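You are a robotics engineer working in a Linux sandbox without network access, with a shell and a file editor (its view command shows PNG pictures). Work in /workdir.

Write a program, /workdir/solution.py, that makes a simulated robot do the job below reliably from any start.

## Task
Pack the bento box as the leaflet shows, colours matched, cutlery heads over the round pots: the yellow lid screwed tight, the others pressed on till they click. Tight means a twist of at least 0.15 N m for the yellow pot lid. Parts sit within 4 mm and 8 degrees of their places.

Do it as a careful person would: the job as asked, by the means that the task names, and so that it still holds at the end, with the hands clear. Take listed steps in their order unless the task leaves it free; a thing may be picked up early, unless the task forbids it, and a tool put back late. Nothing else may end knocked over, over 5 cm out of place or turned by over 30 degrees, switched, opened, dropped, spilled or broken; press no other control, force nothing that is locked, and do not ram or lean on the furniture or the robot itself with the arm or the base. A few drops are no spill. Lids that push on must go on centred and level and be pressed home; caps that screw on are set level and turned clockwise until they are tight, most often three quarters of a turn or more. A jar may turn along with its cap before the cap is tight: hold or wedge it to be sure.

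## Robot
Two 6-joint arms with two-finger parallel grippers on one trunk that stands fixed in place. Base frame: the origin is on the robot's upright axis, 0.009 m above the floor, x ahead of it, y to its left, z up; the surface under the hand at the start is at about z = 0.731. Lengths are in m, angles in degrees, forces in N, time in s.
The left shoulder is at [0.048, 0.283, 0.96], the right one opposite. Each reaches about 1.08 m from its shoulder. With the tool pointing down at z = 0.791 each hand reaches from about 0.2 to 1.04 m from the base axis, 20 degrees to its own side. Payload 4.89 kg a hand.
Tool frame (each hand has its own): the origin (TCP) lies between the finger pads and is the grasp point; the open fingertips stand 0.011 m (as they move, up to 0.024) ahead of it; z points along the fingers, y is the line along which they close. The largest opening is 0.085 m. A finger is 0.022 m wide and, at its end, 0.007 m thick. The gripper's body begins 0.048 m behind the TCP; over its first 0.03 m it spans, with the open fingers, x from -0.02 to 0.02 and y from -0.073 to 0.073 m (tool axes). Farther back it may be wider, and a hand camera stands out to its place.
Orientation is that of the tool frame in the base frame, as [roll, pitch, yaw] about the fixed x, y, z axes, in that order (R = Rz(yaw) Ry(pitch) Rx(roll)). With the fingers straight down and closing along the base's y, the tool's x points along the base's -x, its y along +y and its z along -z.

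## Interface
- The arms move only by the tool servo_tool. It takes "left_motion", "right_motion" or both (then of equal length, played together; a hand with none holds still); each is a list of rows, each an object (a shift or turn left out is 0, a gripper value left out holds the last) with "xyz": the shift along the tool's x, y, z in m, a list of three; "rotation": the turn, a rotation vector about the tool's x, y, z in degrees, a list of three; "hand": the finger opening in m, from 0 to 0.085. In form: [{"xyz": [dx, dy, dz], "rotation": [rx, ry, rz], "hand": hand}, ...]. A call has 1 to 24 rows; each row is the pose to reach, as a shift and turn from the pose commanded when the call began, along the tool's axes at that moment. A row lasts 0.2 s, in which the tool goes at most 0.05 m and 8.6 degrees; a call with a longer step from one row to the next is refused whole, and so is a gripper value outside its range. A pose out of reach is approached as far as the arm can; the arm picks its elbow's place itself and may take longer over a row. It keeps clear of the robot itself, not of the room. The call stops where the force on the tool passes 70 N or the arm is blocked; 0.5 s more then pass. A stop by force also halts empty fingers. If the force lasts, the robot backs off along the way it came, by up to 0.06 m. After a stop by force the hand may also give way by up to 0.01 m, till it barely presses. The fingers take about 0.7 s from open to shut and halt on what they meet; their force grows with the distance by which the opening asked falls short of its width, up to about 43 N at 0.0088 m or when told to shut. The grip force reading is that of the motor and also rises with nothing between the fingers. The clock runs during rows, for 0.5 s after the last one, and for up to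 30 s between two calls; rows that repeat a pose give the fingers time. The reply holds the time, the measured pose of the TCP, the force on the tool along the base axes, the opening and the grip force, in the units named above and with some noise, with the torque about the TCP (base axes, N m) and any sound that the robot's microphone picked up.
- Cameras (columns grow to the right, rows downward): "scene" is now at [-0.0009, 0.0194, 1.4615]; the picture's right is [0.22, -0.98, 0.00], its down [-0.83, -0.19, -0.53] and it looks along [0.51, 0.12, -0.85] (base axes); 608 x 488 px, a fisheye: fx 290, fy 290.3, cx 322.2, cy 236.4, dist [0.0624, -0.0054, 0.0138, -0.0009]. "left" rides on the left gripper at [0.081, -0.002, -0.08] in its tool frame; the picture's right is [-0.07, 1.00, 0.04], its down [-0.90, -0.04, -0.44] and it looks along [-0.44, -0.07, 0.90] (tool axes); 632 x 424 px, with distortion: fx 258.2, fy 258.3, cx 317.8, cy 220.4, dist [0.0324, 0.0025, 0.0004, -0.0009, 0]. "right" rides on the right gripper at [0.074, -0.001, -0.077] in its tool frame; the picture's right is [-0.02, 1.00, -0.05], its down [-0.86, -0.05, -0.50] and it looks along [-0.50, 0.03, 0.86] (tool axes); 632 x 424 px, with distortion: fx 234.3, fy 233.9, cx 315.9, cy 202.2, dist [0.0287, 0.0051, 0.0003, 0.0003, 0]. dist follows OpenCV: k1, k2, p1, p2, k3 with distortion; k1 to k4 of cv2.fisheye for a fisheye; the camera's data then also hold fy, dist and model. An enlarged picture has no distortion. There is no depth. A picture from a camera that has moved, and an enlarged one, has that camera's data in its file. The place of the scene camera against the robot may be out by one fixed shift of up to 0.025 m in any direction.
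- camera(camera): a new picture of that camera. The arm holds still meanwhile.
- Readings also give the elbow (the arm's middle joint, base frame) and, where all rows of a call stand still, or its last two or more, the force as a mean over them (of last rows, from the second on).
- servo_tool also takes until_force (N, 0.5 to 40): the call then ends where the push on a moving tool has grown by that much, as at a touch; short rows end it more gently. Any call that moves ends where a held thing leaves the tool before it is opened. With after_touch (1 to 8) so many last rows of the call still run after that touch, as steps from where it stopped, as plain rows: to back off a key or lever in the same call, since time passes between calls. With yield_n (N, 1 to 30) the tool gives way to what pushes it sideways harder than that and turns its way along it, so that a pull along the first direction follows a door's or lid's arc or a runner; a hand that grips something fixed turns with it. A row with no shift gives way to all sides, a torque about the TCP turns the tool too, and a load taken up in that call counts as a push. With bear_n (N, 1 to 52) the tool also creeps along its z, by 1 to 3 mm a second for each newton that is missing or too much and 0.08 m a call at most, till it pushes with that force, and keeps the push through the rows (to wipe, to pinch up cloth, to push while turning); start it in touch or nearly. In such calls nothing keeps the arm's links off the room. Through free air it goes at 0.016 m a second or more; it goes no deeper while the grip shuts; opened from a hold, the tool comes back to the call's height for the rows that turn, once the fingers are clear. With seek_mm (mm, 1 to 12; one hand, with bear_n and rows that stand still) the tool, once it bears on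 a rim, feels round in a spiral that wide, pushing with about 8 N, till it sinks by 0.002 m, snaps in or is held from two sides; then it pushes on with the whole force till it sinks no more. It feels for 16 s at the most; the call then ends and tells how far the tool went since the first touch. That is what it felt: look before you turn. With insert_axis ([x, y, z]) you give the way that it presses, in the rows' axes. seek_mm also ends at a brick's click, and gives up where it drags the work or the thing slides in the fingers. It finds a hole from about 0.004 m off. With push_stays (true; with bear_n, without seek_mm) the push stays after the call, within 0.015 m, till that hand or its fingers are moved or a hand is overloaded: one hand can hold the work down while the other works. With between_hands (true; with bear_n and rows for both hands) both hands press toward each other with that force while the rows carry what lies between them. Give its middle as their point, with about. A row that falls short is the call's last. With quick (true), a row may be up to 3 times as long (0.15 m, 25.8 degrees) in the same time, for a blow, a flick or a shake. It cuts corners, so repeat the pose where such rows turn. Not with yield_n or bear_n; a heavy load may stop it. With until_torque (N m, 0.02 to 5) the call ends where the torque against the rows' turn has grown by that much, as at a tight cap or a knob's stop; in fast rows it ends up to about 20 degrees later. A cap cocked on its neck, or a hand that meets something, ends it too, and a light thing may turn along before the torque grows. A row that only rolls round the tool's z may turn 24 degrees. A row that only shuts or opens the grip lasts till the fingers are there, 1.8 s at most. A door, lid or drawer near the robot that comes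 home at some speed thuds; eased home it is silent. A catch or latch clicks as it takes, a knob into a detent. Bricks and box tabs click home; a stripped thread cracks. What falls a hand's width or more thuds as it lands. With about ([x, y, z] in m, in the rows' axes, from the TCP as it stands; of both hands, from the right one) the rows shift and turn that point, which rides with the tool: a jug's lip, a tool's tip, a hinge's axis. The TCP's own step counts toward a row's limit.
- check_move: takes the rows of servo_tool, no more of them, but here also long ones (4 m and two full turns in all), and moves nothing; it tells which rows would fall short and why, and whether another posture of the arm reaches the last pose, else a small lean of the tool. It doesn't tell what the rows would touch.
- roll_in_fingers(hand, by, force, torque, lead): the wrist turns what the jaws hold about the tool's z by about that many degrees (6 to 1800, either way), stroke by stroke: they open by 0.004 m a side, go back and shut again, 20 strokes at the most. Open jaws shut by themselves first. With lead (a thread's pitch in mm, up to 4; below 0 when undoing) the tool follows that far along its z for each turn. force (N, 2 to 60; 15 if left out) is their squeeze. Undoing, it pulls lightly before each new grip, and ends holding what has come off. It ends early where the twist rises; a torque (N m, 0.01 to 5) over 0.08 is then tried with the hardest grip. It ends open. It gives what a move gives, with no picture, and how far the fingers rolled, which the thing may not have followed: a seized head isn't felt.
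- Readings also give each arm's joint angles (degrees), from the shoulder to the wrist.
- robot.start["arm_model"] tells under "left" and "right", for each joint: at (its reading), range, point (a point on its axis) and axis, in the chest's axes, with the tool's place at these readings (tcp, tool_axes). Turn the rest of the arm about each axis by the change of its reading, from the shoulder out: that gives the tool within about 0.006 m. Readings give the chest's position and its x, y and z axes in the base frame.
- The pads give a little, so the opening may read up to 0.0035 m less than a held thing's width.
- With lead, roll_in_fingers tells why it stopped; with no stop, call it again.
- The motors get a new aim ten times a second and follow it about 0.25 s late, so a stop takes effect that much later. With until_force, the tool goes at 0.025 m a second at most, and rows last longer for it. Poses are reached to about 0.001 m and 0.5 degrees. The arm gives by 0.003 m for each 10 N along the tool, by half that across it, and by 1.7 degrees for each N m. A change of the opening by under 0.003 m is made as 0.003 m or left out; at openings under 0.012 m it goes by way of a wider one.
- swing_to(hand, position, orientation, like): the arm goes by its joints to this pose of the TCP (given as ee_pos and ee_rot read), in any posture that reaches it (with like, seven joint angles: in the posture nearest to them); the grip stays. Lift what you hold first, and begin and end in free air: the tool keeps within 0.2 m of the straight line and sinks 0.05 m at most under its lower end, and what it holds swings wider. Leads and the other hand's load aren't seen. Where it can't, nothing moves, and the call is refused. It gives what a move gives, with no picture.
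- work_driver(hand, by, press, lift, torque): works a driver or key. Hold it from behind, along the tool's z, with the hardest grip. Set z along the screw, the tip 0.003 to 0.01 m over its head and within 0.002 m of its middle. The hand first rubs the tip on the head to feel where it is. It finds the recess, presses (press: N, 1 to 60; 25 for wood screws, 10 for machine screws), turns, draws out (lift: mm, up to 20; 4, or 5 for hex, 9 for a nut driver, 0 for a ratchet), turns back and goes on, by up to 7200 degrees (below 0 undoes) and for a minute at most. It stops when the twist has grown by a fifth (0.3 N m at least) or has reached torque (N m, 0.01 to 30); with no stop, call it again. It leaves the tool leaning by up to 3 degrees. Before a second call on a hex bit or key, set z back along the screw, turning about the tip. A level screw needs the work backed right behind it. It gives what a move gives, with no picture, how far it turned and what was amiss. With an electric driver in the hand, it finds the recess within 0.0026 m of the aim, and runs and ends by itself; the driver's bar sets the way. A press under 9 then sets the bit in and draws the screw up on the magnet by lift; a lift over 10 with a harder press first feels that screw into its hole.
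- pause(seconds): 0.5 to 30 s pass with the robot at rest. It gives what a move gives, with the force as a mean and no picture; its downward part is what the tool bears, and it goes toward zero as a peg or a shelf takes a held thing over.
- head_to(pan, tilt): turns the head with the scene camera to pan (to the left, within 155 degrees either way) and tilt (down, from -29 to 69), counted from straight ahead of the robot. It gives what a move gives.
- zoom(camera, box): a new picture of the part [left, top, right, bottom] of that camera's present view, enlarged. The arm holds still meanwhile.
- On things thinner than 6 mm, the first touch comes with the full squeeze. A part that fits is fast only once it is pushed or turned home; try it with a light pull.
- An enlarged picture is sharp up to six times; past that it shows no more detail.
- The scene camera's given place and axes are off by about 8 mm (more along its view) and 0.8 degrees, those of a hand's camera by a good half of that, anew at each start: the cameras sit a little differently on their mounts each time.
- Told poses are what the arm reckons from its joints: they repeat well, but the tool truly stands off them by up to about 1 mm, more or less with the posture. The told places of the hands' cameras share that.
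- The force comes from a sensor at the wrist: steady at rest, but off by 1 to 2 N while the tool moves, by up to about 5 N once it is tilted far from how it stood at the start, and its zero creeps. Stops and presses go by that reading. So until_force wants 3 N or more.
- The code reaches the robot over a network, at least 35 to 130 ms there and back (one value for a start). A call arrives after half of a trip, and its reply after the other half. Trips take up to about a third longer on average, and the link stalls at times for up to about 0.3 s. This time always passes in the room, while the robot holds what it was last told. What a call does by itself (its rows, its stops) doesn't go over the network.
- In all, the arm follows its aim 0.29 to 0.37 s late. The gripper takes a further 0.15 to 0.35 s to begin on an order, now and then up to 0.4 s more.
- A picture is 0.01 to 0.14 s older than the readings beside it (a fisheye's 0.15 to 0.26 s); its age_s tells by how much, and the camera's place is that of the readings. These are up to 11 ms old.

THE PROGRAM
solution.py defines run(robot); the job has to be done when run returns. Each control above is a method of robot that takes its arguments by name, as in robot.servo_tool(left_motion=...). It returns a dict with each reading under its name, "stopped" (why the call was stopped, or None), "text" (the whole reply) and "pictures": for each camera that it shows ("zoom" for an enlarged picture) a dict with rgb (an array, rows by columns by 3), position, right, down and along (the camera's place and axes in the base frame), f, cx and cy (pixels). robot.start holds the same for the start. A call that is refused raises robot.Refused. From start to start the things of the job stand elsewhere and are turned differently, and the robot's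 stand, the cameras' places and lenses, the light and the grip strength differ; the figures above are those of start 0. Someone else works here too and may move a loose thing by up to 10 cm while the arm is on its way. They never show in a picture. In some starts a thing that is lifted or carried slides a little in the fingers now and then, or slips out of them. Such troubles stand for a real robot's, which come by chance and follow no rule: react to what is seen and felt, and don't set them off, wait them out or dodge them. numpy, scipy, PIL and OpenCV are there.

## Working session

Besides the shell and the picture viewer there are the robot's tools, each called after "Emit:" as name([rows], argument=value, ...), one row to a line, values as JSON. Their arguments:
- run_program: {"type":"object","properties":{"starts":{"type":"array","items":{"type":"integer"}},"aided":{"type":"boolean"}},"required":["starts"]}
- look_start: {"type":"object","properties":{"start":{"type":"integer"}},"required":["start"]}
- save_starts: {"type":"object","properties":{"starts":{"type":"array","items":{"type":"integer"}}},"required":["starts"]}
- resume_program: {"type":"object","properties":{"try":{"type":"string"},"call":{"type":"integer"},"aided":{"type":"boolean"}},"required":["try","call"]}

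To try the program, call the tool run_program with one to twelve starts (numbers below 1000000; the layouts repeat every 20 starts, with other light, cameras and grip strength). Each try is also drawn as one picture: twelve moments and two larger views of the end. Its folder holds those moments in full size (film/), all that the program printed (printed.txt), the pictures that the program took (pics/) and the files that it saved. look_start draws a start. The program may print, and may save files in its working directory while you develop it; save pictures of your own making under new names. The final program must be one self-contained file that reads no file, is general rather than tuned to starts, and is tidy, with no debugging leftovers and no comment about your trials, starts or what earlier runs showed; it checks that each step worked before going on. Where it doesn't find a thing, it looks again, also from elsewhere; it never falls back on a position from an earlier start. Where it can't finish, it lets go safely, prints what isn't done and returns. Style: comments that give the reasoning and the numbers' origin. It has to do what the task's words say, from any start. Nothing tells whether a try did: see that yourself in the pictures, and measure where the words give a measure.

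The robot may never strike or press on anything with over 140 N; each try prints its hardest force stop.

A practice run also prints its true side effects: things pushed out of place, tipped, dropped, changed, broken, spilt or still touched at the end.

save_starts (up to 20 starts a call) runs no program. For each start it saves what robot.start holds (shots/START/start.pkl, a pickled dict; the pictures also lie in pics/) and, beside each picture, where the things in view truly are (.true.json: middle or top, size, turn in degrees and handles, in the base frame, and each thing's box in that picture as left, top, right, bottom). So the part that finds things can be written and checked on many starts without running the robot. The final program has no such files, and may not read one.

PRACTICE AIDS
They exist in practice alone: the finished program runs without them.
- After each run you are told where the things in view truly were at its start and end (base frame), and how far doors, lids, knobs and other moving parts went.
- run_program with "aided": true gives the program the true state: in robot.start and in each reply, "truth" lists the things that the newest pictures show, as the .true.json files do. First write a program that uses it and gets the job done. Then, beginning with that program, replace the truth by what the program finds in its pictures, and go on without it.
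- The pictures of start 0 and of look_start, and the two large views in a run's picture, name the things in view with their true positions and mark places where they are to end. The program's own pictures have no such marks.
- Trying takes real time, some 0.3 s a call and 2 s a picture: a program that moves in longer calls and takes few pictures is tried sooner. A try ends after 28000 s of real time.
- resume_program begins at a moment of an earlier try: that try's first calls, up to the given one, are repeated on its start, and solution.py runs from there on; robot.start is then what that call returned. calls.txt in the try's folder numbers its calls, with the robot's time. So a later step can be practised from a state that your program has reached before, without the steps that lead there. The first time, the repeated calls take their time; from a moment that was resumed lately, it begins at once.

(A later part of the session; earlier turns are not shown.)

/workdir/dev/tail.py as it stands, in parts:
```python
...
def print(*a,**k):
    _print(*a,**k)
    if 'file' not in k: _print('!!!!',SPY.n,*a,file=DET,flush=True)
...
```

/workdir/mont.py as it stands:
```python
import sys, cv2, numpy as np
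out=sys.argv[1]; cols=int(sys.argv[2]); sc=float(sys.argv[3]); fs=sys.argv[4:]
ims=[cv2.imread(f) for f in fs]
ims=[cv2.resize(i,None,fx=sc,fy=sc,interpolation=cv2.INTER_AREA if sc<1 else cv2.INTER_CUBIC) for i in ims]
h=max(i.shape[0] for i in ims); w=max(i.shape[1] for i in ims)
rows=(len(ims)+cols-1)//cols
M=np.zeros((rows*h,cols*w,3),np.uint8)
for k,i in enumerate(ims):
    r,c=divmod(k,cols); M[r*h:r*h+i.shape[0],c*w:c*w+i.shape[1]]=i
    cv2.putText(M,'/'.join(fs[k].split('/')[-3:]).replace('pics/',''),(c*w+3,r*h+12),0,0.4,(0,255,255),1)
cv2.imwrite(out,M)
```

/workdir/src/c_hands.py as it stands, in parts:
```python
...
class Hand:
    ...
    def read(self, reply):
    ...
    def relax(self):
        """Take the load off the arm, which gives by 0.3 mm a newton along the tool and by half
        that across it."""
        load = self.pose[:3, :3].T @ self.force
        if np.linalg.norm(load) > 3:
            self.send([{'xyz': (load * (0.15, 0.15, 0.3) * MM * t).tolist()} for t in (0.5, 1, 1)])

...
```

```bash
cd /workdir; for s in 169 173; do n=$(grep -m1 "does not reach" runs/061_start$s/detail.txt | awk '{print $2}'); echo "== $s $n"; awk -v a=$((n-14)) -v b=$((n+22)) '{ if ($1 ~ /^[0-9]+$/) n=$1; if (n>=a && n<=b) print }' runs/061_start$s/detail.txt | cut -c1-330; done
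```

```text
== 169 573
559 l move<set_in 4  p [653.0 -119.8 866.5] [-179.8 0.0 -98.3] F [-0.7 0.3 -1.4] T [-0.07 -0.09 -0.01] w 14.9/40 
560 l feel<lower 4 {'until_force': 4.0} p [652.7 -120.7 850.9] [-179.7 0.0 -98.3] F [0.1 0.4 -0.8] T [-0.06 0.02 0.01] w 14.9/40 
561 l feel<set_down<lower 11 {'until_force': 4.0} p [652.9 -120.9 841.7] [-180.0 0.1 -98.3] F [-0.3 0.5 0.4] T [-0.02 0.03 0.01] w 14.9/40 stopped in row 10 
== lower box lid True off [0.3 -0.1 -1.0] [-0.0 -0.1 -0.1]
562 l fingers<let_go 2  p [652.9 -120.9 841.6] [179.9 -0.2 -98.3] F [-0.2 0.4 0.1] T [-0.08 -0.02 0.00] w 18.2/0 
563 l move<withdraw<let_go 5  p [652.8 -120.6 857.0] [179.9 -0.2 -98.3] F [-0.5 0.6 -0.4] T [-0.12 -0.06 -0.02] w 18.2/0 
564 l move<rise<withdraw 2  p [653.0 -120.9 867.3] [179.9 -0.2 -98.3] F [0.1 0.5 -0.7] T [-0.07 0.00 -0.02] w 18.2/0 
565 l move<lean_on 2  p [652.9 -120.9 866.9] [179.9 -0.2 -98.3] F [-0.1 0.5 -0.4] T [-0.07 -0.02 -0.01] w 18.2/0 
566 l fingers<lean_on<press_home 2  p [653.0 -120.9 867.0] [179.9 -0.2 -98.3] F [-0.3 0.5 -0.5] T [-0.08 -0.04 -0.01] w 0.0/32 
567 l feel<lean_on 2 {'until_force': 4.0} p [652.8 -119.8 862.0] [179.9 -0.2 -98.3] F [-0.4 0.6 0.3] T [-0.08 -0.04 0.02] w 0.0/31 
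568 l feel<lean_on 9 {'until_force': 4.0} p [653.2 -120.2 855.7] [179.9 -0.2 -98.3] F [0.1 0.4 0.6] T [-0.08 -0.01 0.01] w 0.0/32 stopped in row 8 (
== lean box lid 1.9
569 l bear<press_home 8 {'bear_n': 15} p [653.3 -120.6 855.4] [-179.7 -0.2 -98.3] F [-0.5 1.2 14.6] T [0.01 -0.02 0.01] w 0.0/30 
570 l bear<press_home 8 {'bear_n': 30} p [653.5 -120.7 855.1] [-179.6 -0.1 -98.3] F [-4.0 4.8 31.8] T [0.04 0.14 0.02] w 0.0/30 
571 l bear<press_home 8 {'bear_n': 52} p [653.5 -120.5 854.2] [-179.4 -0.1 -98.3] F [-8.8 8.1 51.8] T [0.19 0.12 0.01] w 0.0/30 heard: snap
572 l relax<lift_off<press_home 3  p [653.5 -120.5 854.3] [-179.3 -0.2 -98.3] F [2.5 -2.2 20.4] T [-0.02 -0.09 0.02] w 0.0/30 
573 l move<rise<lift_off 3  p [651.2 -118.9 857.4] [179.9 -0.1 -98.3] F [0.0 0.3 -0.1] T [-0.04 0.00 0.00] w 0.0/32 
!!!! 573 the left hand does not reach that far; trying again
574 l move<withdraw 5  p [651.3 -118.5 872.2] [179.9 -0.1 -98.3] F [-0.4 0.7 -0.5] T [-0.09 -0.05 0.00] w 0.0/32 
575 l move<rise<withdraw 2  p [651.2 -118.5 882.2] [179.9 -0.1 -98.3] F [-0.5 0.3 -0.8] T [-0.04 -0.04 -0.02] w 0.0/32 
576 l move<travel<park 21  p [450.2 419.2 1050.2] [179.8 0.3 -180.0] F [-0.1 0.2 -0.3] T [-0.04 -0.03 0.00] w 0.0/32 
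580 r move<travel<look_from_above 14  p [655.4 -122.9 919.8] [179.8 0.3 179.8] F [-1.4 -0.3 -1.1] T [0.05 -0.17 -0.02] w 84.8/0 
    581 search box lid [0.33 0.33 0.33 0.33 0.00 0.00] [653.7 -102.9 769.7] 81.6
    581 search box lid [0.46 0.46 0.46 0.44 0.35 0.34] [653.1 -107.6 777.0] 81.6
    581 search box lid [0.37 0.37 0.37 0.34 0.14 0.12] [665.0 -112.7 782.6] 81.7
    581 search box lid [0.70 0.69 0.66 0.45 0.13 0.12] [652.8 -119.4 792.6] 81.6
582 r move<travel<approach 15  p [653.7 -119.5 888.2] [-179.9 0.1 -98.5] F [-0.2 0.2 -0.4] T [-0.02 0.02 -0.02] w 84.8/0 
    583 search box lid [0.35 0.35 0.33 0.17] [651.7 -121.3 790.1] 81.7
    583 askew box lid 0.91 [652.0 -120.6 797.8] tilt 0
    583 askew box lid 0.91 [652.0 -120.6 797.8] tilt 0
    583 askew box lid 0.91 [652.0 -120.6 797.8] tilt 0
    583 askew box lid 0.91 [652.0 -120.6 797.8] tilt 0
584 r move<travel<approach 5  p [652.3 -120.9 848.2] [-179.9 0.1 -98.5] F [-0.7 -0.3 0.0] T [0.05 -0.06 -0.02] w 84.8/0 
    585 search box lid [0.89 0.89 0.89 0.89 0.39] [652.2 -120.6 797.7] 81.7
== approach box lid [652.2 -120.6 797.8] 81.7 merit 8.2 room 52.8
586 r move<take 2  p [652.3 -120.9 848.3] [-179.9 0.1 -98.5] F [-0.9 -0.5 -0.2] T [0.08 -0.08 -0.02] w 26.7/0 
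587 r feel<take 2 {'until_force': 4.0} p [652.3 -120.6 857.5] [-179.9 0.1 -98.5] F [-0.9 -0.4 -1.4] T [0.07 -0.09 -0.03] w 26.7/0 
    588 fit take box lid 0.99 d [-0.2 0.1 0.0] [0.0 0.0 -0.0] at [652.1 -120.8 797.8] 81.7
    585 fit take box lid 0.99 d [0.1 -0.0 -0.1] [0.0 0.0 0.0] at [652.1 -120.7 797.7] 81.7
589 r feel<take 6 {'until_force': 4.0} p [652.3 -121.0 839.7] [-179.9 0.1 -98.5] F [-0.7 0.0 -0.5] T [0.00 -0.07 0.00] w 26.7/0 
590 r fingers<grips<take 2  p [652.3 -121.0 839.7] [-179.9 0.1 -98.5] F [0.0 -0.1 -0.6] T [0.00 0.01 0.01] w 14.9/40 
591 r move<rise<lift 5  p [651.7 -121.0 859.7] [-179.9 0.0 -98.5] F [-0.3 -0.1 -9.0] T [0.01 -0.02 -0.04] w 14.9/40 
592 r move<lift 3  p [652.0 -120.9 865.5] [-179.9 0.0 -98.5] F [-0.9 -0.6 -8.7] T [0.06 -0.11 -0.04] w 14.9/39 
593 r move<travel<find_box 5  p [607.7 -135.2 864.8] [-179.9 0.0 -98.5] F [0.3 -0.1 -8.3] T [0.03 0.07 -0.01] w 14.9/40 
    594 fit find_box box 0.00 d [0.0 0.0 0.0] [0.0 0.0 -0.0] at [655.2 -122.7 738.2] -98.5
== 173 626
612 l move<set_in 4  p [648.7 77.2 872.2] [179.9 -0.1 115.1] F [0.0 0.7 -1.4] T [-0.09 0.02 -0.01] w 15.2/35 
613 l feel<lower 4 {'until_force': 4.0} p [649.2 77.2 856.2] [179.9 -0.1 115.1] F [-0.1 1.2 -0.6] T [-0.19 -0.01 0.00] w 15.2/35 
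614 l feel<set_down<lower 11 {'until_force': 4.0} p [648.6 77.4 847.2] [-180.0 -0.1 115.1] F [-0.7 0.6 1.2] T [-0.11 -0.03 -0.01] w 15.2/35 stopped in row 10 
== lower box lid True off [0.3 -0.0 -1.4] [0.1 0.1 -0.1]
615 l fingers<let_go 2  p [648.6 77.4 847.2] [-180.0 -0.1 115.1] F [-0.5 0.7 0.5] T [-0.11 -0.07 -0.02] w 18.4/0 
616 l move<withdraw<let_go 5  p [648.5 77.3 861.6] [-180.0 -0.1 115.1] F [0.1 0.3 -0.9] T [-0.05 0.02 -0.03] w 18.4/0 
617 l move<rise<withdraw 2  p [648.4 77.4 872.1] [-180.0 -0.1 115.1] F [-0.3 0.7 -0.9] T [-0.12 -0.04 -0.03] w 18.4/0 
618 l move<lean_on 2  p [649.5 78.2 871.9] [-180.0 -0.1 115.1] F [-0.4 0.2 0.2] T [-0.05 -0.05 -0.03] w 18.4/0 
619 l fingers<lean_on<press_home 2  p [649.5 78.1 871.9] [-180.0 -0.1 115.1] F [0.0 0.3 0.3] T [-0.07 0.00 -0.03] w 0.0/26 
620 l feel<lean_on 1 {'until_force': 4.0} p [648.5 78.4 869.1] [-180.0 -0.1 115.1] F [-0.6 0.6 0.0] T [-0.09 -0.08 -0.02] w 0.0/26 
621 l feel<lean_on 9 {'until_force': 4.0} p [648.9 78.3 863.7] [-180.0 -0.1 115.1] F [-0.1 0.5 0.9] T [-0.07 -0.03 -0.01] w 0.0/25 stopped in row 7 (
== lean box lid 2.8
622 l bear<press_home 8 {'bear_n': 15} p [649.5 78.3 863.9] [179.8 0.0 115.1] F [-2.8 1.7 15.3] T [0.00 -0.02 0.00] w 0.0/25 
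623 l bear<press_home 8 {'bear_n': 30} p [649.6 78.2 863.7] [179.6 0.0 115.1] F [-3.8 3.1 30.1] T [0.03 0.08 -0.01] w 0.0/25 
624 l bear<press_home 8 {'bear_n': 52} p [649.4 78.3 862.3] [179.5 0.1 115.1] F [-9.7 5.3 50.4] T [0.09 0.30 0.02] w 0.0/25 heard: snap
625 l relax<lift_off<press_home 3  p [649.5 78.3 862.4] [179.6 0.2 115.1] F [0.7 -1.1 20.0] T [-0.01 0.06 -0.01] w 0.0/25 
626 l move<rise<lift_off 3  p [647.0 78.9 867.5] [-180.0 -0.1 115.1] F [0.0 0.9 -0.1] T [-0.13 0.02 -0.02] w 0.0/26 
!!!! 626 the left hand does not reach that far; trying again
627 l move<withdraw 5  p [647.6 78.6 883.0] [-180.0 -0.1 115.1] F [-0.2 1.0 -0.7] T [-0.15 -0.02 -0.04] w 0.0/26 
628 l move<rise<withdraw 2  p [647.5 78.6 893.4] [-180.0 -0.1 115.1] F [0.0 0.7 0.1] T [-0.11 0.01 -0.03] w 0.0/26 
629 l move<travel<park 16  p [450.5 420.9 1049.4] [180.0 0.1 179.7] F [-0.9 0.3 -0.5] T [-0.05 -0.12 -0.04] w 0.0/26 
633 l move<travel<look_from_above 15  p [653.5 76.1 924.5] [180.0 0.1 179.7] F [-0.6 0.4 0.6] T [-0.10 -0.06 -0.02] w 85.3/0 
    634 search box lid [0.47 0.47 0.47 0.39 0.31 0.29] [643.3 86.4 782.3] 115.1
    634 search box lid [0.44 0.44 0.44 0.43 0.37 0.35] [644.8 84.2 788.1] 115.1
    634 search box lid [0.37 0.37 0.37 0.20 0.12 0.08] [653.4 84.8 795.7] 115.2
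    634 askew box lid 0.98 [648.4 78.6 804.5] tilt 0
    634 askew box lid 0.98 [648.4 78.6 804.5] tilt 0
    634 askew box lid 0.98 [648.4 78.6 804.5] tilt 0
    634 askew box lid 0.59 [649.4 77.6 803.1] tilt 0
    634 askew box lid 0.98 [648.4 78.6 804.5] tilt 0
    634 askew box lid 0.98 [648.4 78.6 804.5] tilt 0
    634 askew box lid 0.98 [648.4 78.6 804.5] tilt 0
    634 askew box lid 0.98 [648.4 78.6 804.5] tilt 0
    634 askew box lid 0.98 [648.4 78.6 804.5] tilt 0
    634 askew box lid 0.98 [648.4 78.6 804.5] tilt 0
    634 askew box lid 0.98 [648.4 78.6 804.6] tilt 0
    634 askew box lid 0.98 [648.4 78.6 804.6] tilt 0
    634 askew box lid 0.98 [648.4 78.6 804.6] tilt 0
    634 askew box lid 0.98 [648.4 78.6 804.6] tilt 0
635 l move<travel<approach 13  p [648.9 78.0 894.7] [-179.9 0.0 115.3] F [-0.2 0.9 -0.2] T [-0.13 -0.01 0.00] w 85.3/0 
    636 search box lid [0.90 0.90 0.90 0.65] [648.9 78.6 804.2] 115.2
637 l move<travel<approach 5  p [649.2 77.8 854.6] [-179.9 0.0 115.3] F [-0.2 0.1 0.5] T [-0.03 -0.02 -0.02] w 85.3/0 
    638 search box lid [0.87 0.87 0.87 0.87 0.42] [649.0 78.5 804.5] 115.2
== approach box lid [649.0 78.5 804.6] 115.2 merit 8.3 room 56.8
639 l move<take 2  p [649.1 78.6 854.8] [-179.9 0.0 115.3] F [0.3 0.3 -0.3] T [-0.06 0.04 -0.02] w 27.6/0 
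640 l feel<take 3 {'until_force': 4.0} p [649.1 78.6 865.6] [180.0 0.0 115.3] F [0.0 0.8 -0.3] T [-0.12 0.01 -0.03] w 27.6/0 
    641 fit take box lid 0.97 d [-0.1 -0.2 0.0] [0.0 0.0 0.0] at [649.2 78.5 804.6] 115.2
    638 fit take box lid 0.97 d [0.0 0.1 -0.1] [0.0 0.0 0.0] at [649.1 78.5 804.5] 115.2
642 l feel<take 7 {'until_force': 4.0} p [649.1 78.7 847.1] [-179.9 0.0 115.3] F [-0.4 1.0 0.6] T [-0.16 -0.03 -0.01] w 27.6/0 
643 l fingers<grips<take 2  p [649.0 78.6 847.2] [-179.9 0.0 115.3] F [-1.7 0.8 1.7] T [-0.16 -0.02 0.00] w 15.2/35 
644 l move<rise<lift 5  p [649.4 79.1 866.9] [-179.9 0.0 115.3] F [0.4 0.7 -8.3] T [-0.12 0.06 -0.03] w 15.2/35 
645 l move<lift 3  p [649.4 79.1 873.0] [-179.9 0.0 115.3] F [-0.1 0.5 -8.1] T [-0.11 -0.01 -0.04] w 15.2/35 
646 l move<travel<find_box 5  p [684.1 117.1 872.8] [-179.9 0.0 114.8] F [-0.7 0.5 -7.8] T [-0.11 -0.11 -0.02] w 15.2/35 
    647 fit find_box box 0.00 d [-0.0 0.0 0.0] [0.0 0.0 0.0] at [653.3 76.8 742.3] -65.0
```

```bash
cd /workdir && n=$(grep -m1 "no longer" runs/061_start168/detail.txt | awk '{print $2}'); awk -v a=$((n-8)) -v b=$((n+40)) '{ if ($1 ~ /^[0-9]+$/) n=$1; if (n>=a && n<=b) print }' runs/061_start168/detail.txt | cut -c1-170; grep "!!!!" runs/061_start168/detail.txt
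```

```text
163 r move<inspect 4  p [741.0 -71.7 880.5] [179.8 0.1 -174.4] F [0.4 0.1 0.5] T [0.00 0.08 0.00] w 85.3/0 
    164 fit inspect dressing pot 1.00 d [0.7 0.3 0.0] [0.0 0.0 0.0] at [667.0 -78.2 734.6] 5.4
==== state 164 left [['lettuce tub', 'mince tub', 'salsa pot']] cpu 50
165 r move<travel<approach 17  p [760.1 -535.6 890.5] [-179.9 0.0 -179.9] F [1.0 0.5 0.4] T [-0.07 0.15 -0.01] w 85.3/0 
    166 search salsa pot [0.92 0.92 0.92 0.08 0.08 0.08] [752.5 -533.7 730.0] -0.0
167 r move<travel<approach 5  p [753.1 -534.0 850.2] [-179.9 0.0 -179.9] F [0.3 0.4 0.8] T [-0.05 0.05 0.01] w 85.3/0 
    168 search salsa pot [0.89 0.89 0.89 0.13 0.10 0.09] [752.4 -533.8 729.9] -0.0
== approach salsa pot [752.5 -533.8 730.3] -0.0 merit 8.6 room 46.2
169 r move<take 2  p [753.2 -533.9 850.2] [-179.9 0.0 -179.9] F [0.3 0.3 0.4] T [-0.04 0.06 0.01] w 61.2/0 
170 r feel<take 12 {'until_force': 4.0} p [752.5 -533.3 794.0] [-179.9 0.0 -179.9] F [0.3 -0.1 0.7] T [0.02 0.05 0.00] w 61.2/0 
    171 fit take salsa pot 0.00 d [0.0 0.0 0.0] [0.0 0.0 0.0] at [752.5 -533.8 730.3] -0.0
!!!! 171 the salsa pot is no longer where it was seen; trying again
172 r move<withdraw 5  p [752.4 -533.6 808.7] [-179.9 0.0 -179.9] F [0.6 0.1 0.3] T [-0.03 0.11 0.01] w 61.2/0 
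173 r move<rise<withdraw 4  p [752.1 -533.5 851.0] [-179.9 0.0 -179.9] F [1.0 0.0 0.9] T [0.00 0.16 0.01] w 61.2/0 
174 r move<travel<approach 17  p [483.2 -190.6 892.2] [179.9 0.0 161.7] F [0.8 -0.1 0.4] T [0.01 0.13 0.02] w 85.3/0 
    175 search lettuce tub [1.00 1.00 1.00 0.29 0.28 0.24] [482.1 -188.3 729.8] 161.1
176 r move<travel<approach 5  p [481.8 -188.0 850.2] [179.9 0.0 161.2] F [0.8 -0.1 0.6] T [0.01 0.13 0.00] w 85.3/0 
    177 search lettuce tub [1.00 1.00 1.00 0.27 0.21 0.21] [482.4 -188.2 729.8] 161.1
== approach lettuce tub [482.5 -188.2 730.3] 161.1 merit 8.6 room 69.8
178 r move<take 2  p [483.2 -188.2 850.5] [179.9 0.0 161.2] F [0.5 0.5 0.4] T [-0.06 0.09 0.01] w 63.4/0 
179 r feel<take 12 {'until_force': 4.0} p [483.4 -187.9 792.6] [179.9 0.0 161.2] F [0.2 0.2 1.4] T [-0.03 0.06 0.02] w 63.4/0 
    180 fit take lettuce tub 0.99 d [0.4 0.0 0.0] [0.0 0.0 -0.0] at [482.1 -188.1 730.3] 161.1
    177 fit take lettuce tub 1.00 d [-0.5 -0.0 -1.2] [0.0 0.0 0.0] at [482.6 -188.3 729.1] 161.1
181 r feel<take 3 {'until_force': 4.0} p [482.5 -187.7 786.7] [179.9 0.0 161.2] F [0.5 0.2 1.1] T [-0.02 0.09 0.01] w 63.4/0 
182 r fingers<grips<take 2  p [482.5 -187.7 786.8] [179.9 0.1 161.2] F [0.2 0.2 0.9] T [-0.03 0.06 0.01] w 51.1/19 
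183 r move<rise<lift 5  p [482.2 -187.8 805.9] [179.9 0.0 161.2] F [0.5 -0.2 -0.2] T [0.03 0.10 0.01] w 51.1/19 
184 r move<lift 7  p [482.2 -187.7 880.6] [179.9 0.0 161.2] F [0.4 0.2 0.2] T [-0.04 0.07 0.00] w 51.1/18 
185 r move<travel<find_box 13  p [703.6 20.8 880.7] [-179.8 -0.1 95.3] F [0.5 -0.2 0.3] T [0.00 0.07 0.01] w 51.1/19 
    186 fit find_box box 0.88 d [0.4 0.2 -0.2] [0.0 0.0 -0.0] at [706.4 -11.7 730.1] -84.6
    187 fit held lettuce tub 0.97 d [-0.3 -0.2 -0.6] [0.0 -0.1 -0.2] at [703.6 20.8 823.6] 95.1
    187 fit held lettuce tub 0.98 d [-0.5 -0.2 -1.1] [0.0 0.0 -0.2] at [703.6 20.6 823.1] 95.1
    187 fit held lettuce tub 0.98 d [-0.5 -0.2 3.9] [-0.0 0.0 -0.2] at [703.6 20.6 823.1] 95.1
    187 fit held lettuce tub 0.98 d [-0.5 -0.2 8.9] [-0.0 0.0 -0.2] at [703.6 20.6 823.1] 95.1
    187 fit held lettuce tub 0.13 d [-0.0 0.7 -1.6] [0.0 0.0 0.1] at [702.6 21.1 807.6] 95.4
    187 fit held lettuce tub 0.98 d [-0.9 -0.2 2.5] [0.0 0.2 -0.2] at [703.7 20.2 822.7] 95.1
    187 fit held lettuce tub 0.98 d [5.1 -0.2 2.5] [0.0 0.2 -0.2] at [703.7 20.2 822.7] 95.1
    187 fit held lettuce tub 0.39 d [3.9 -0.3 1.9] [0.0 -0.1 -0.2] at [702.7 31.0 822.1] 95.1
== held lettuce tub seen [-0.5 0.2 1.1] tilt 0.2
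188 r move<set_in 4  p [746.8 55.7 880.8] [-179.7 -0.1 95.3] F [0.2 -0.3 -0.2] T [0.03 0.00 0.01] w 51.1/18 
189 r feel<lower 21 {'until_force': 4.0} p [747.1 55.6 800.6] [-179.7 -0.1 95.3] F [0.4 -0.1 0.6] T [0.01 0.05 0.01] w 51.1/18 
190 r feel<set_down<lower 10 {'until_force': 4.0} p [746.4 55.6 791.2] [180.0 0.0 95.3] F [0.2 -0.7 1.3] T [0.04 0.05 0.02] w 51.1/19 stopped in row 10 
== lower lettuce tub True off [-0.2 0.3 -0.1] [0.0 -0.0 0.3]
    191 fit <genexpr> box 0.96 d [-0.3 -0.2 -0.0] [0.0 0.0 -0.1] at [706.1 -11.5 730.3] -84.7
192 r fingers<let_go 2  p [746.4 55.7 791.2] [180.0 0.0 95.3] F [0.8 -0.3 0.9] T [0.04 0.09 0.03] w 54.4/0 
193 r move<withdraw<let_go 5  p [745.9 55.7 806.0] [180.0 0.0 95.3] F [0.7 0.2 0.3] T [-0.02 0.12 0.00] w 54.4/0 
194 r move<rise<withdraw 4  p [746.0 55.7 851.1] [-179.9 0.0 95.3] F [0.3 0.0 0.3] T [0.00 0.04 -0.01] w 54.4/0 
195 r move<travel<inspect 4  p [746.3 55.8 880.7] [-179.9 0.0 95.3] F [0.5 0.0 0.5] T [0.01 0.09 0.02] w 85.3/0 
196 r move<travel<find_box 5  p [703.1 20.8 881.2] [180.0 0.0 95.3] F [0.2 0.6 0.5] T [-0.07 0.05 0.01] w 85.3/0 
    197 fit find_box box 0.84 d [-0.6 1.3 -0.3] [0.0 0.0 -0.4] at [707.6 -11.0 730.0] -85.0
198 r move<inspect 3  p [753.3 1.2 880.4] [-179.9 0.0 95.3] F [0.1 0.0 0.7] T [0.00 0.03 0.00] w 85.3/0 
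    199 fit inspect lettuce tub 1.00 d [0.1 -0.1 0.0] [0.0 0.0 0.0] at [747.9 55.8 734.6] -85.0
==== state 199 left [['mince tub', 'salsa pot']] cpu 52
200 r move<travel<approach 24  p [570.4 -286.9 890.3] [-179.9 0.4 -105.3] F [0.8 0.2 0.4] T [-0.01 0.13 0.01] w 85.3/0 
201 r move<travel<approach 3  p [562.8 -298.0 890.2] [-179.8 -0.1 -98.4] F [0.7 -0.4 0.4] T [0.07 0.12 -0.01] w 85.3/0 
    202 search mince tub [1.00 1.00 1.00 0.34 0.16 0.15] [556.0 -294.9 730.0] 81.5
    202 search salsa pot [0.49 0.40 0.33 0.32 0.26 0.21] [552.1 -289.9 730.1] -0.0
203 r move<travel<approach 5  p [556.6 -295.3 851.0] [-179.9 -0.1 -98.5] F [0.8 -0.4 0.6] T [0.06 0.14 0.03] w 85.3/0 
    204 search mince tub [1.00 1.00 1.00 0.36 0.26 0.19] [556.0 -295.3 729.8] 81.5
    204 search salsa pot [0.36 0.36 0.35 0.34 0.33 0.28] [553.9 -311.5 730.5] -0.0
== approach mince tub [556.0 -295.2 730.3] 81.5 merit 8.2 room 78.1
205 r move<take 2  p [556.6 -295.3 851.0] [-179.9 -0.1 -98.5] F [0.8 -0.2 0.8] T [0.02 0.14 0.03] w 63.4/0 
206 r feel<take 12 {'until_force': 4.0} p [556.4 -295.3 793.0] [-179.9 -0.2 -98.5] F [0.3 0.1 1.1] T [-0.01 0.05 0.02] w 63.4/0 
    207 fit take mince tub 0.94 d [-0.4 -0.1 0.0] [0.0 0.0 -0.1] at [555.9 -295.6 730.3] 81.5
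    204 fit take mince tub 0.98 d [0.5 0.1 -1.2] [0.0 0.0 0.1] at [555.9 -295.1 729.1] 81.6
208 r feel<take 3 {'until_force': 4.0} p [556.7 -295.2 786.4] [-179.9 -0.1 -98.5] F [0.6 0.2 1.2] T [-0.02 0.11 0.00] w 63.4/0 
209 r fingers<grips<take 2  p [556.7 -295.2 786.5] [-179.9 -0.2 -98.4] F [0.8 0.5 2.8] T [-0.12 0.05 0.01] w 51.1/19 
210 r move<rise<lift 5  p [556.4 -295.1 806.4] [-179.9 -0.1 -98.5] F [0.3 -0.6 -0.6] T [0.07 0.07 0.00] w 51.1/20 
211 r move<lift 7  p [556.4 -295.5 881.0] [-179.9 -0.1 -98.5] F [0.3 -0.3 -0.5] T [0.06 0.06 0.03] w 51.1/19 
!!!! 171 the salsa pot is no longer where it was seen; trying again
!!!! 234 the fallen salsa pot is not where it was seen; trying again
!!!! 245 the fallen salsa pot is not where it was seen; trying again
!!!! 256 the fallen salsa pot is not where it was seen; trying again
!!!! 271 the fallen salsa pot is not where it was seen; trying again
!!!! 291 the fallen salsa pot is not where it was seen; trying again
!!!! 311 the fallen salsa pot is not where it was seen; trying again
!!!! 331 the fallen salsa pot is not where it was seen; trying again
!!!! 355 the fallen salsa pot is not where it was seen; trying again
!!!! 378 no salsa pot is to be seen; trying again
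!!!! 401 no salsa pot is to be seen; trying again
!!!! 424 no salsa pot is to be seen; trying again
!!!! 447 gave up: no salsa pot is to be seen
!!!! 449 left: [['salsa pot'], ['green lid', 'brown lid', 'red lid', 'yellow lid'], ['cutlery rest'], ['spoon', 'fork'], ['box lid']] calls 449 cpu 355
```

```bash
cd /workdir && awk -v a=224 -v b=292 '{ if ($1 ~ /^[0-9]+$/) n=$1; if (n>=a && n<=b) print }' runs/061_start168/detail.txt | grep -v "withdraw\|askew" | cut -c1-130; ls runs/061_start168/dbg/22*.jpg; python3 - <<'EOF'
import re,glob,numpy as np
R=[]
for f in sorted(glob.glob('/workdir/runs/0[46]*/detail.txt')):
    L=open(f).read()
    for m in re.finditer(r'\n\d+ (.) (\S+) .* F \[(\S+) (\S+) (\S+)\].*\n\d+ . relax.* F \[(\S+) (\S+) (\S+)\]',L.replace('send<','')):
        R.append((m[1],m[2].split('<')[0],float(m[5]),float(m[8])))
for side in 'lr':
  for who in ('bear','screw'):
    for lo,hi in ((5,20),(20,40),(40,70)):
        v=np.array([r[2:] for r in R if r[0]==side and r[1]==who and lo<r[2]<hi])
        if len(v): print(side,who,lo,len(v),np.percentile(v[:,1],(0,10,50,90,100)))
EOF
```

```text
224 r move<travel<find_box 5  p [704.4 21.2 880.6] [179.8 -0.1 95.1] F [0.1 -0.1 0.6] T [0.02 0.02 0.01] w 85.3/0 
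    225 fit find_box box 0.84 d [-0.8 -1.2 -0.3] [0.0 0.0 0.4] at [706.3 -10.4 730.0] -84.6
226 r move<inspect 3  p [659.0 -6.9 880.9] [179.8 -0.1 95.1] F [0.8 0.1 0.7] T [-0.01 0.15 0.02] w 85.3/0 
    227 fit inspect mince tub 1.00 d [-0.1 0.1 0.0] [0.0 0.0 0.0] at [654.7 48.2 734.6] -84.6
==== state 227 left [['salsa pot']] cpu 53
228 r move<travel<park 18  p [447.9 -419.5 1049.3] [180.0 -0.1 179.8] F [0.5 0.0 0.5] T [0.00 0.10 0.02] w 85.3/0 
232 r move<travel<approach 21  p [340.6 -521.2 890.3] [-179.9 0.3 -57.0] F [0.5 0.3 0.8] T [-0.03 0.10 0.01] w 85.3/0 
    234 search fallen salsa pot [0.50 0.50 0.50 0.31 0.00 0.00] [215.2 -432.8 730.4] 85.6
!!!! 234 the fallen salsa pot is not where it was seen; trying again
235 r move<travel<park 21  p [449.7 -420.3 1049.3] [179.9 0.1 -179.9] F [0.2 0.2 0.6] T [-0.02 0.04 0.00] w 85.3/0 
239 r move<travel<look_from_above 18  p [706.3 -10.1 920.7] [179.9 0.0 -179.8] F [0.6 0.3 0.3] T [-0.03 0.09 0.01] w 85.3/0 
    240 search salsa pot [0.33 0.31 0.31 0.30 0.11 0.05] [805.5 57.9 775.3] -0.0
    240 search salsa pot [0.32 0.32 0.30 0.26 0.16 0.08] [799.7 58.3 781.7] -0.0
    240 search salsa pot [0.30 0.28 0.25 0.25 0.07 0.06] [792.1 56.3 790.2] -0.0
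    240 search fallen salsa pot [0.38 0.34 0.34 0.31 0.30 0.28] [695.3 -49.2 734.7] 100.1
    240 search fallen salsa pot [0.36 0.36 0.31 0.26 0.19 0.11] [683.8 -46.5 766.4] 98.6
    240 search fallen salsa pot [0.36 0.33 0.32 0.22 0.18 0.13] [799.5 56.9 790.4] -123.4
241 r move<travel<look_from_above 12  p [430.0 -149.9 920.1] [179.9 0.1 -179.9] F [0.4 0.3 0.6] T [-0.05 0.09 0.01] w 85.3/0 
    242 search salsa pot [0.32 0.29 0.26 0.23 0.20 0.16] [559.2 -123.3 730.3] -0.0
    242 search fallen salsa pot [0.60 0.60 0.60 0.51 0.11 0.00] [295.1 -33.3 730.3] -179.5
243 r move<travel<approach 9  p [282.7 -33.2 890.1] [179.9 0.1 -179.9] F [0.6 0.3 0.6] T [-0.01 0.11 0.01] w 85.3/0 
    244 search fallen salsa pot [0.34 0.33 0.33 0.10 0.00 0.00] [311.2 -17.7 730.3] 94.0
    245 search salsa pot [0.40 0.33 0.30 0.28 0.26 0.15] [408.9 59.7 730.1] -0.0
    245 search fallen salsa pot [0.38 0.30 0.28 0.25 0.24 0.20] [187.4 -104.9 730.1] -92.5
!!!! 245 the fallen salsa pot is not where it was seen; trying again
246 r move<travel<park 16  p [450.1 -419.4 1050.3] [179.9 0.1 -179.9] F [0.9 0.3 0.3] T [-0.07 0.15 0.01] w 85.3/0 
250 r move<travel<look_from_above 18  p [706.3 -10.3 920.0] [179.9 0.0 -179.9] F [0.4 0.6 0.8] T [-0.06 0.07 0.02] w 85.3/0 
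    251 search salsa pot [0.33 0.29 0.28 0.26 0.18 0.08] [799.8 58.6 781.8] -0.0
    251 search salsa pot [0.31 0.31 0.24 0.22 0.07 0.04] [792.4 58.2 790.2] -0.0
    251 search fallen salsa pot [0.37 0.34 0.32 0.32 0.31 0.28] [694.3 -45.5 734.8] 98.8
    251 search fallen salsa pot [0.31 0.29 0.23 0.16 0.11 0.10] [788.2 -62.3 781.6] -104.7
252 r move<travel<look_from_above 12  p [430.1 -150.1 920.6] [179.9 0.1 -179.9] F [1.1 0.5 1.0] T [-0.06 0.17 0.01] w 85.3/0 
    253 search fallen salsa pot [0.63 0.63 0.60 0.50 0.00 0.00] [295.3 -32.7 730.3] -179.1
254 r move<travel<approach 9  p [283.7 -32.5 890.4] [-179.8 0.2 -179.4] F [0.4 -0.2 0.7] T [0.04 0.08 0.00] w 85.3/0 
    256 search salsa pot [0.38 0.33 0.26 0.23 0.22 0.18] [410.3 57.6 730.2] -0.0
    256 search fallen salsa pot [0.47 0.47 0.44 0.29 0.24 0.23] [188.9 -105.5 730.2] 87.7
!!!! 256 the fallen salsa pot is not where it was seen; trying again
257 r move<travel<park 16  p [449.7 -419.5 1050.3] [-179.9 -0.3 -179.8] F [0.7 0.4 0.8] T [-0.08 0.12 0.01] w 85.3/0 
261 r move<travel<look_from_above 18  p [707.1 -10.4 920.1] [-179.9 -0.3 -179.9] F [0.9 0.1 0.6] T [-0.01 0.15 0.01] w 85.3/0 
    262 search salsa pot [0.35 0.33 0.30 0.21 0.10 0.08] [804.6 63.0 775.3] -0.0
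    262 search salsa pot [0.36 0.34 0.33 0.27 0.16 0.08] [799.5 59.6 781.8] -0.0
    262 search salsa pot [0.33 0.30 0.29 0.24 0.07 0.05] [792.6 59.8 790.4] -0.0
    262 search fallen salsa pot [0.39 0.36 0.33 0.23 0.22 0.11] [695.5 -48.2 734.6] 98.6
    262 search fallen salsa pot [0.33 0.32 0.23 0.21 0.21 0.20] [790.5 -61.7 781.6] -117.6
    262 search fallen salsa pot [0.30 0.29 0.28 0.20 0.13 0.12] [798.1 53.5 790.3] -123.7
263 r move<travel<look_from_above 12  p [429.8 -149.4 919.8] [-179.9 0.2 -179.9] F [1.1 0.0 0.9] T [0.03 0.16 0.03] w 85.3/0 
    264 search fallen salsa pot [0.48 0.48 0.42 0.27 0.00 0.00] [293.3 -32.7 730.3] 1.7
265 r move<travel<look_from_above 10  p [659.7 -149.9 921.7] [-179.9 0.2 -179.9] F [0.5 0.4 1.1] T [-0.03 0.10 -0.01] w 85.3/0 
    266 search salsa pot [0.38 0.34 0.33 0.30 0.29 0.26] [779.3 -143.7 730.4] -0.0
    266 search fallen salsa pot [0.53 0.51 0.47 0.44 0.39 0.37] [706.8 -110.3 730.3] -87.8
267 r move<travel<look_from_above 14  p [428.8 -419.8 920.9] [-179.8 0.0 179.7] F [1.0 0.7 1.0] T [-0.09 0.15 0.00] w 85.3/0 
    268 search fallen salsa pot [0.58 0.57 0.53 0.31 0.28 0.16] [379.6 -453.9 730.2] 93.7
269 r move<travel<approach 16  p [379.3 -441.3 890.8] [179.8 -0.1 93.8] F [1.3 -0.1 1.2] T [0.03 0.21 0.02] w 85.3/0 
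    270 search fallen salsa pot [0.43 0.41 0.37 0.30 0.00 0.00] [371.0 -454.9 730.3] -85.9
    271 search salsa pot [0.38 0.37 0.36 0.16 0.16 0.14] [497.4 -513.1 730.1] -0.0
    271 search fallen salsa pot [0.45 0.42 0.42 0.31 0.00 0.00] [285.2 -355.7 730.3] 179.5
!!!! 271 the fallen salsa pot is not where it was seen; trying again
272 r move<travel<park 16  p [450.7 -419.7 1049.9] [-180.0 -0.3 179.8] F [1.2 0.5 0.9] T [-0.07 0.18 0.01] w 85.3/0 
276 r move<travel<look_from_above 18  p [706.6 -10.6 921.0] [-179.9 0.1 179.8] F [0.6 0.2 1.2] T [-0.03 0.12 -0.02] w 85.3/0 
    277 search salsa pot [0.30 0.30 0.29 0.25 0.20 0.08] [799.7 57.4 781.6] -0.0
    277 search salsa pot [0.36 0.31 0.30 0.21 0.07 0.07] [791.3 58.0 790.2] -0.0
    277 search fallen salsa pot [0.39 0.38 0.34 0.31 0.29 0.28] [695.0 -48.7 734.8] 98.9
    277 search fallen salsa pot [0.30 0.26 0.25 0.18 0.13 0.11] [802.5 -68.2 766.8] -106.4
    277 search fallen salsa pot [0.31 0.30 0.28 0.28 0.22 0.11] [792.6 -77.5 775.3] -102.5
    277 search fallen salsa pot [0.30 0.26 0.24 0.20 0.17 0.09] [788.4 -64.2 781.6] -102.1
278 r move<travel<look_from_above 12  p [430.5 -150.1 920.1] [-179.9 0.1 179.7] F [0.3 0.4 0.8] T [-0.05 0.06 0.00] w 85.3/0 
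    279 search fallen salsa pot [0.46 0.44 0.41 0.32 0.11 0.00] [294.0 -32.5 730.3] 2.0
280 r move<travel<look_from_above 10  p [660.2 -149.9 920.3] [-179.8 0.0 -179.8] F [0.4 -0.1 1.5] T [0.00 0.07 0.01] w 85.3/0 
    281 search salsa pot [0.33 0.33 0.31 0.29 0.25 0.24] [779.8 -143.8 730.3] -0.0
    281 search fallen salsa pot [0.53 0.50 0.50 0.46 0.42 0.36] [706.6 -110.1 730.4] -87.4
282 r move<travel<look_from_above 14  p [430.2 -420.0 920.0] [-179.8 0.0 -179.8] F [1.5 0.3 1.0] T [-0.03 0.24 0.02] w 85.3/0 
    283 search salsa pot [0.37 0.36 0.33 0.23 0.18 0.18] [557.2 -488.7 730.3] -0.0
    283 search fallen salsa pot [0.57 0.55 0.55 0.54 0.29 0.29] [379.8 -454.8 730.3] 93.5
284 r move<travel<look_from_above 10  p [660.8 -420.3 920.6] [-179.8 0.0 -179.8] F [0.7 0.6 0.8] T [-0.10 0.13 0.02] w 85.3/0 
    285 search salsa pot [0.42 0.35 0.34 0.33 0.26 0.23] [652.7 -548.2 730.3] -0.0
    285 search fallen salsa pot [0.33 0.33 0.30 0.29 0.15 0.00] [715.3 -594.9 730.3] 44.9
286 r move<travel<park 11  p [449.4 -419.8 1050.0] [-179.9 -0.1 179.8] F [0.8 -0.1 1.2] T [0.03 0.13 -0.01] w 85.3/0 
287 l move<travel<look_from_above 12  p [431.9 150.3 920.2] [179.8 0.1 -179.7] F [-0.4 -0.2 -0.1] T [0.02 -0.04 0.02] w 85.0/0 
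    288 search fallen salsa pot [0.78 0.78 0.78 0.63 0.43 0.42] [484.1 176.2 730.4] 89.1
289 l move<travel<approach 17  p [483.8 188.4 890.7] [180.0 0.0 89.3] F [-1.1 0.0 -0.1] T [-0.01 -0.16 0.02] w 85.0/0 
    290 search fallen salsa pot [0.47 0.46 0.43 0.32 0.20 0.16] [492.4 188.0 730.1] 1.2
    291 search salsa pot [0.30 0.30 0.29 0.19 0.16 0.09] [611.3 163.4 730.4] -0.0
    291 search fallen salsa pot [0.47 0.47 0.47 0.37 0.36 0.28] [493.6 195.0 730.5] -89.9
!!!! 291 the fallen salsa pot is not where it was seen; trying again
292 l move<travel<park 16  p [448.8 419.6 1050.6] [179.7 0.1 -179.8] F [-0.9 0.0 0.1] T [0.01 -0.13 0.00] w 85.0/0 
runs/061_start168/dbg/225.jpg
runs/061_start168/dbg/227.jpg
runs/061_start168/dbg/229.jpg
l bear 5 19 [0.5  1.14 2.4  3.46 3.8 ]
l bear 20 26 [ 7.9  8.8 10.7 13.  13.7]
l bear 40 9 [13.4  14.04 16.7  20.08 20.4 ]
r bear 5 148 [2.3  2.7  3.55 5.7  7.9 ]
r bear 20 60 [ 8.7   9.89 11.8  13.3  15.  ]
r screw 5 54 [-0.2   0.33  2.    4.37  5.5 ]
r screw 20 92 [ 7.6   8.81 11.85 13.9  14.8 ]
```

```bash
cd /workdir && python3 mont.py /tmp/m.png 2 1.0 runs/061_start168/dbg/{229,285,242,288}.jpg
```

```text
(no output)
```

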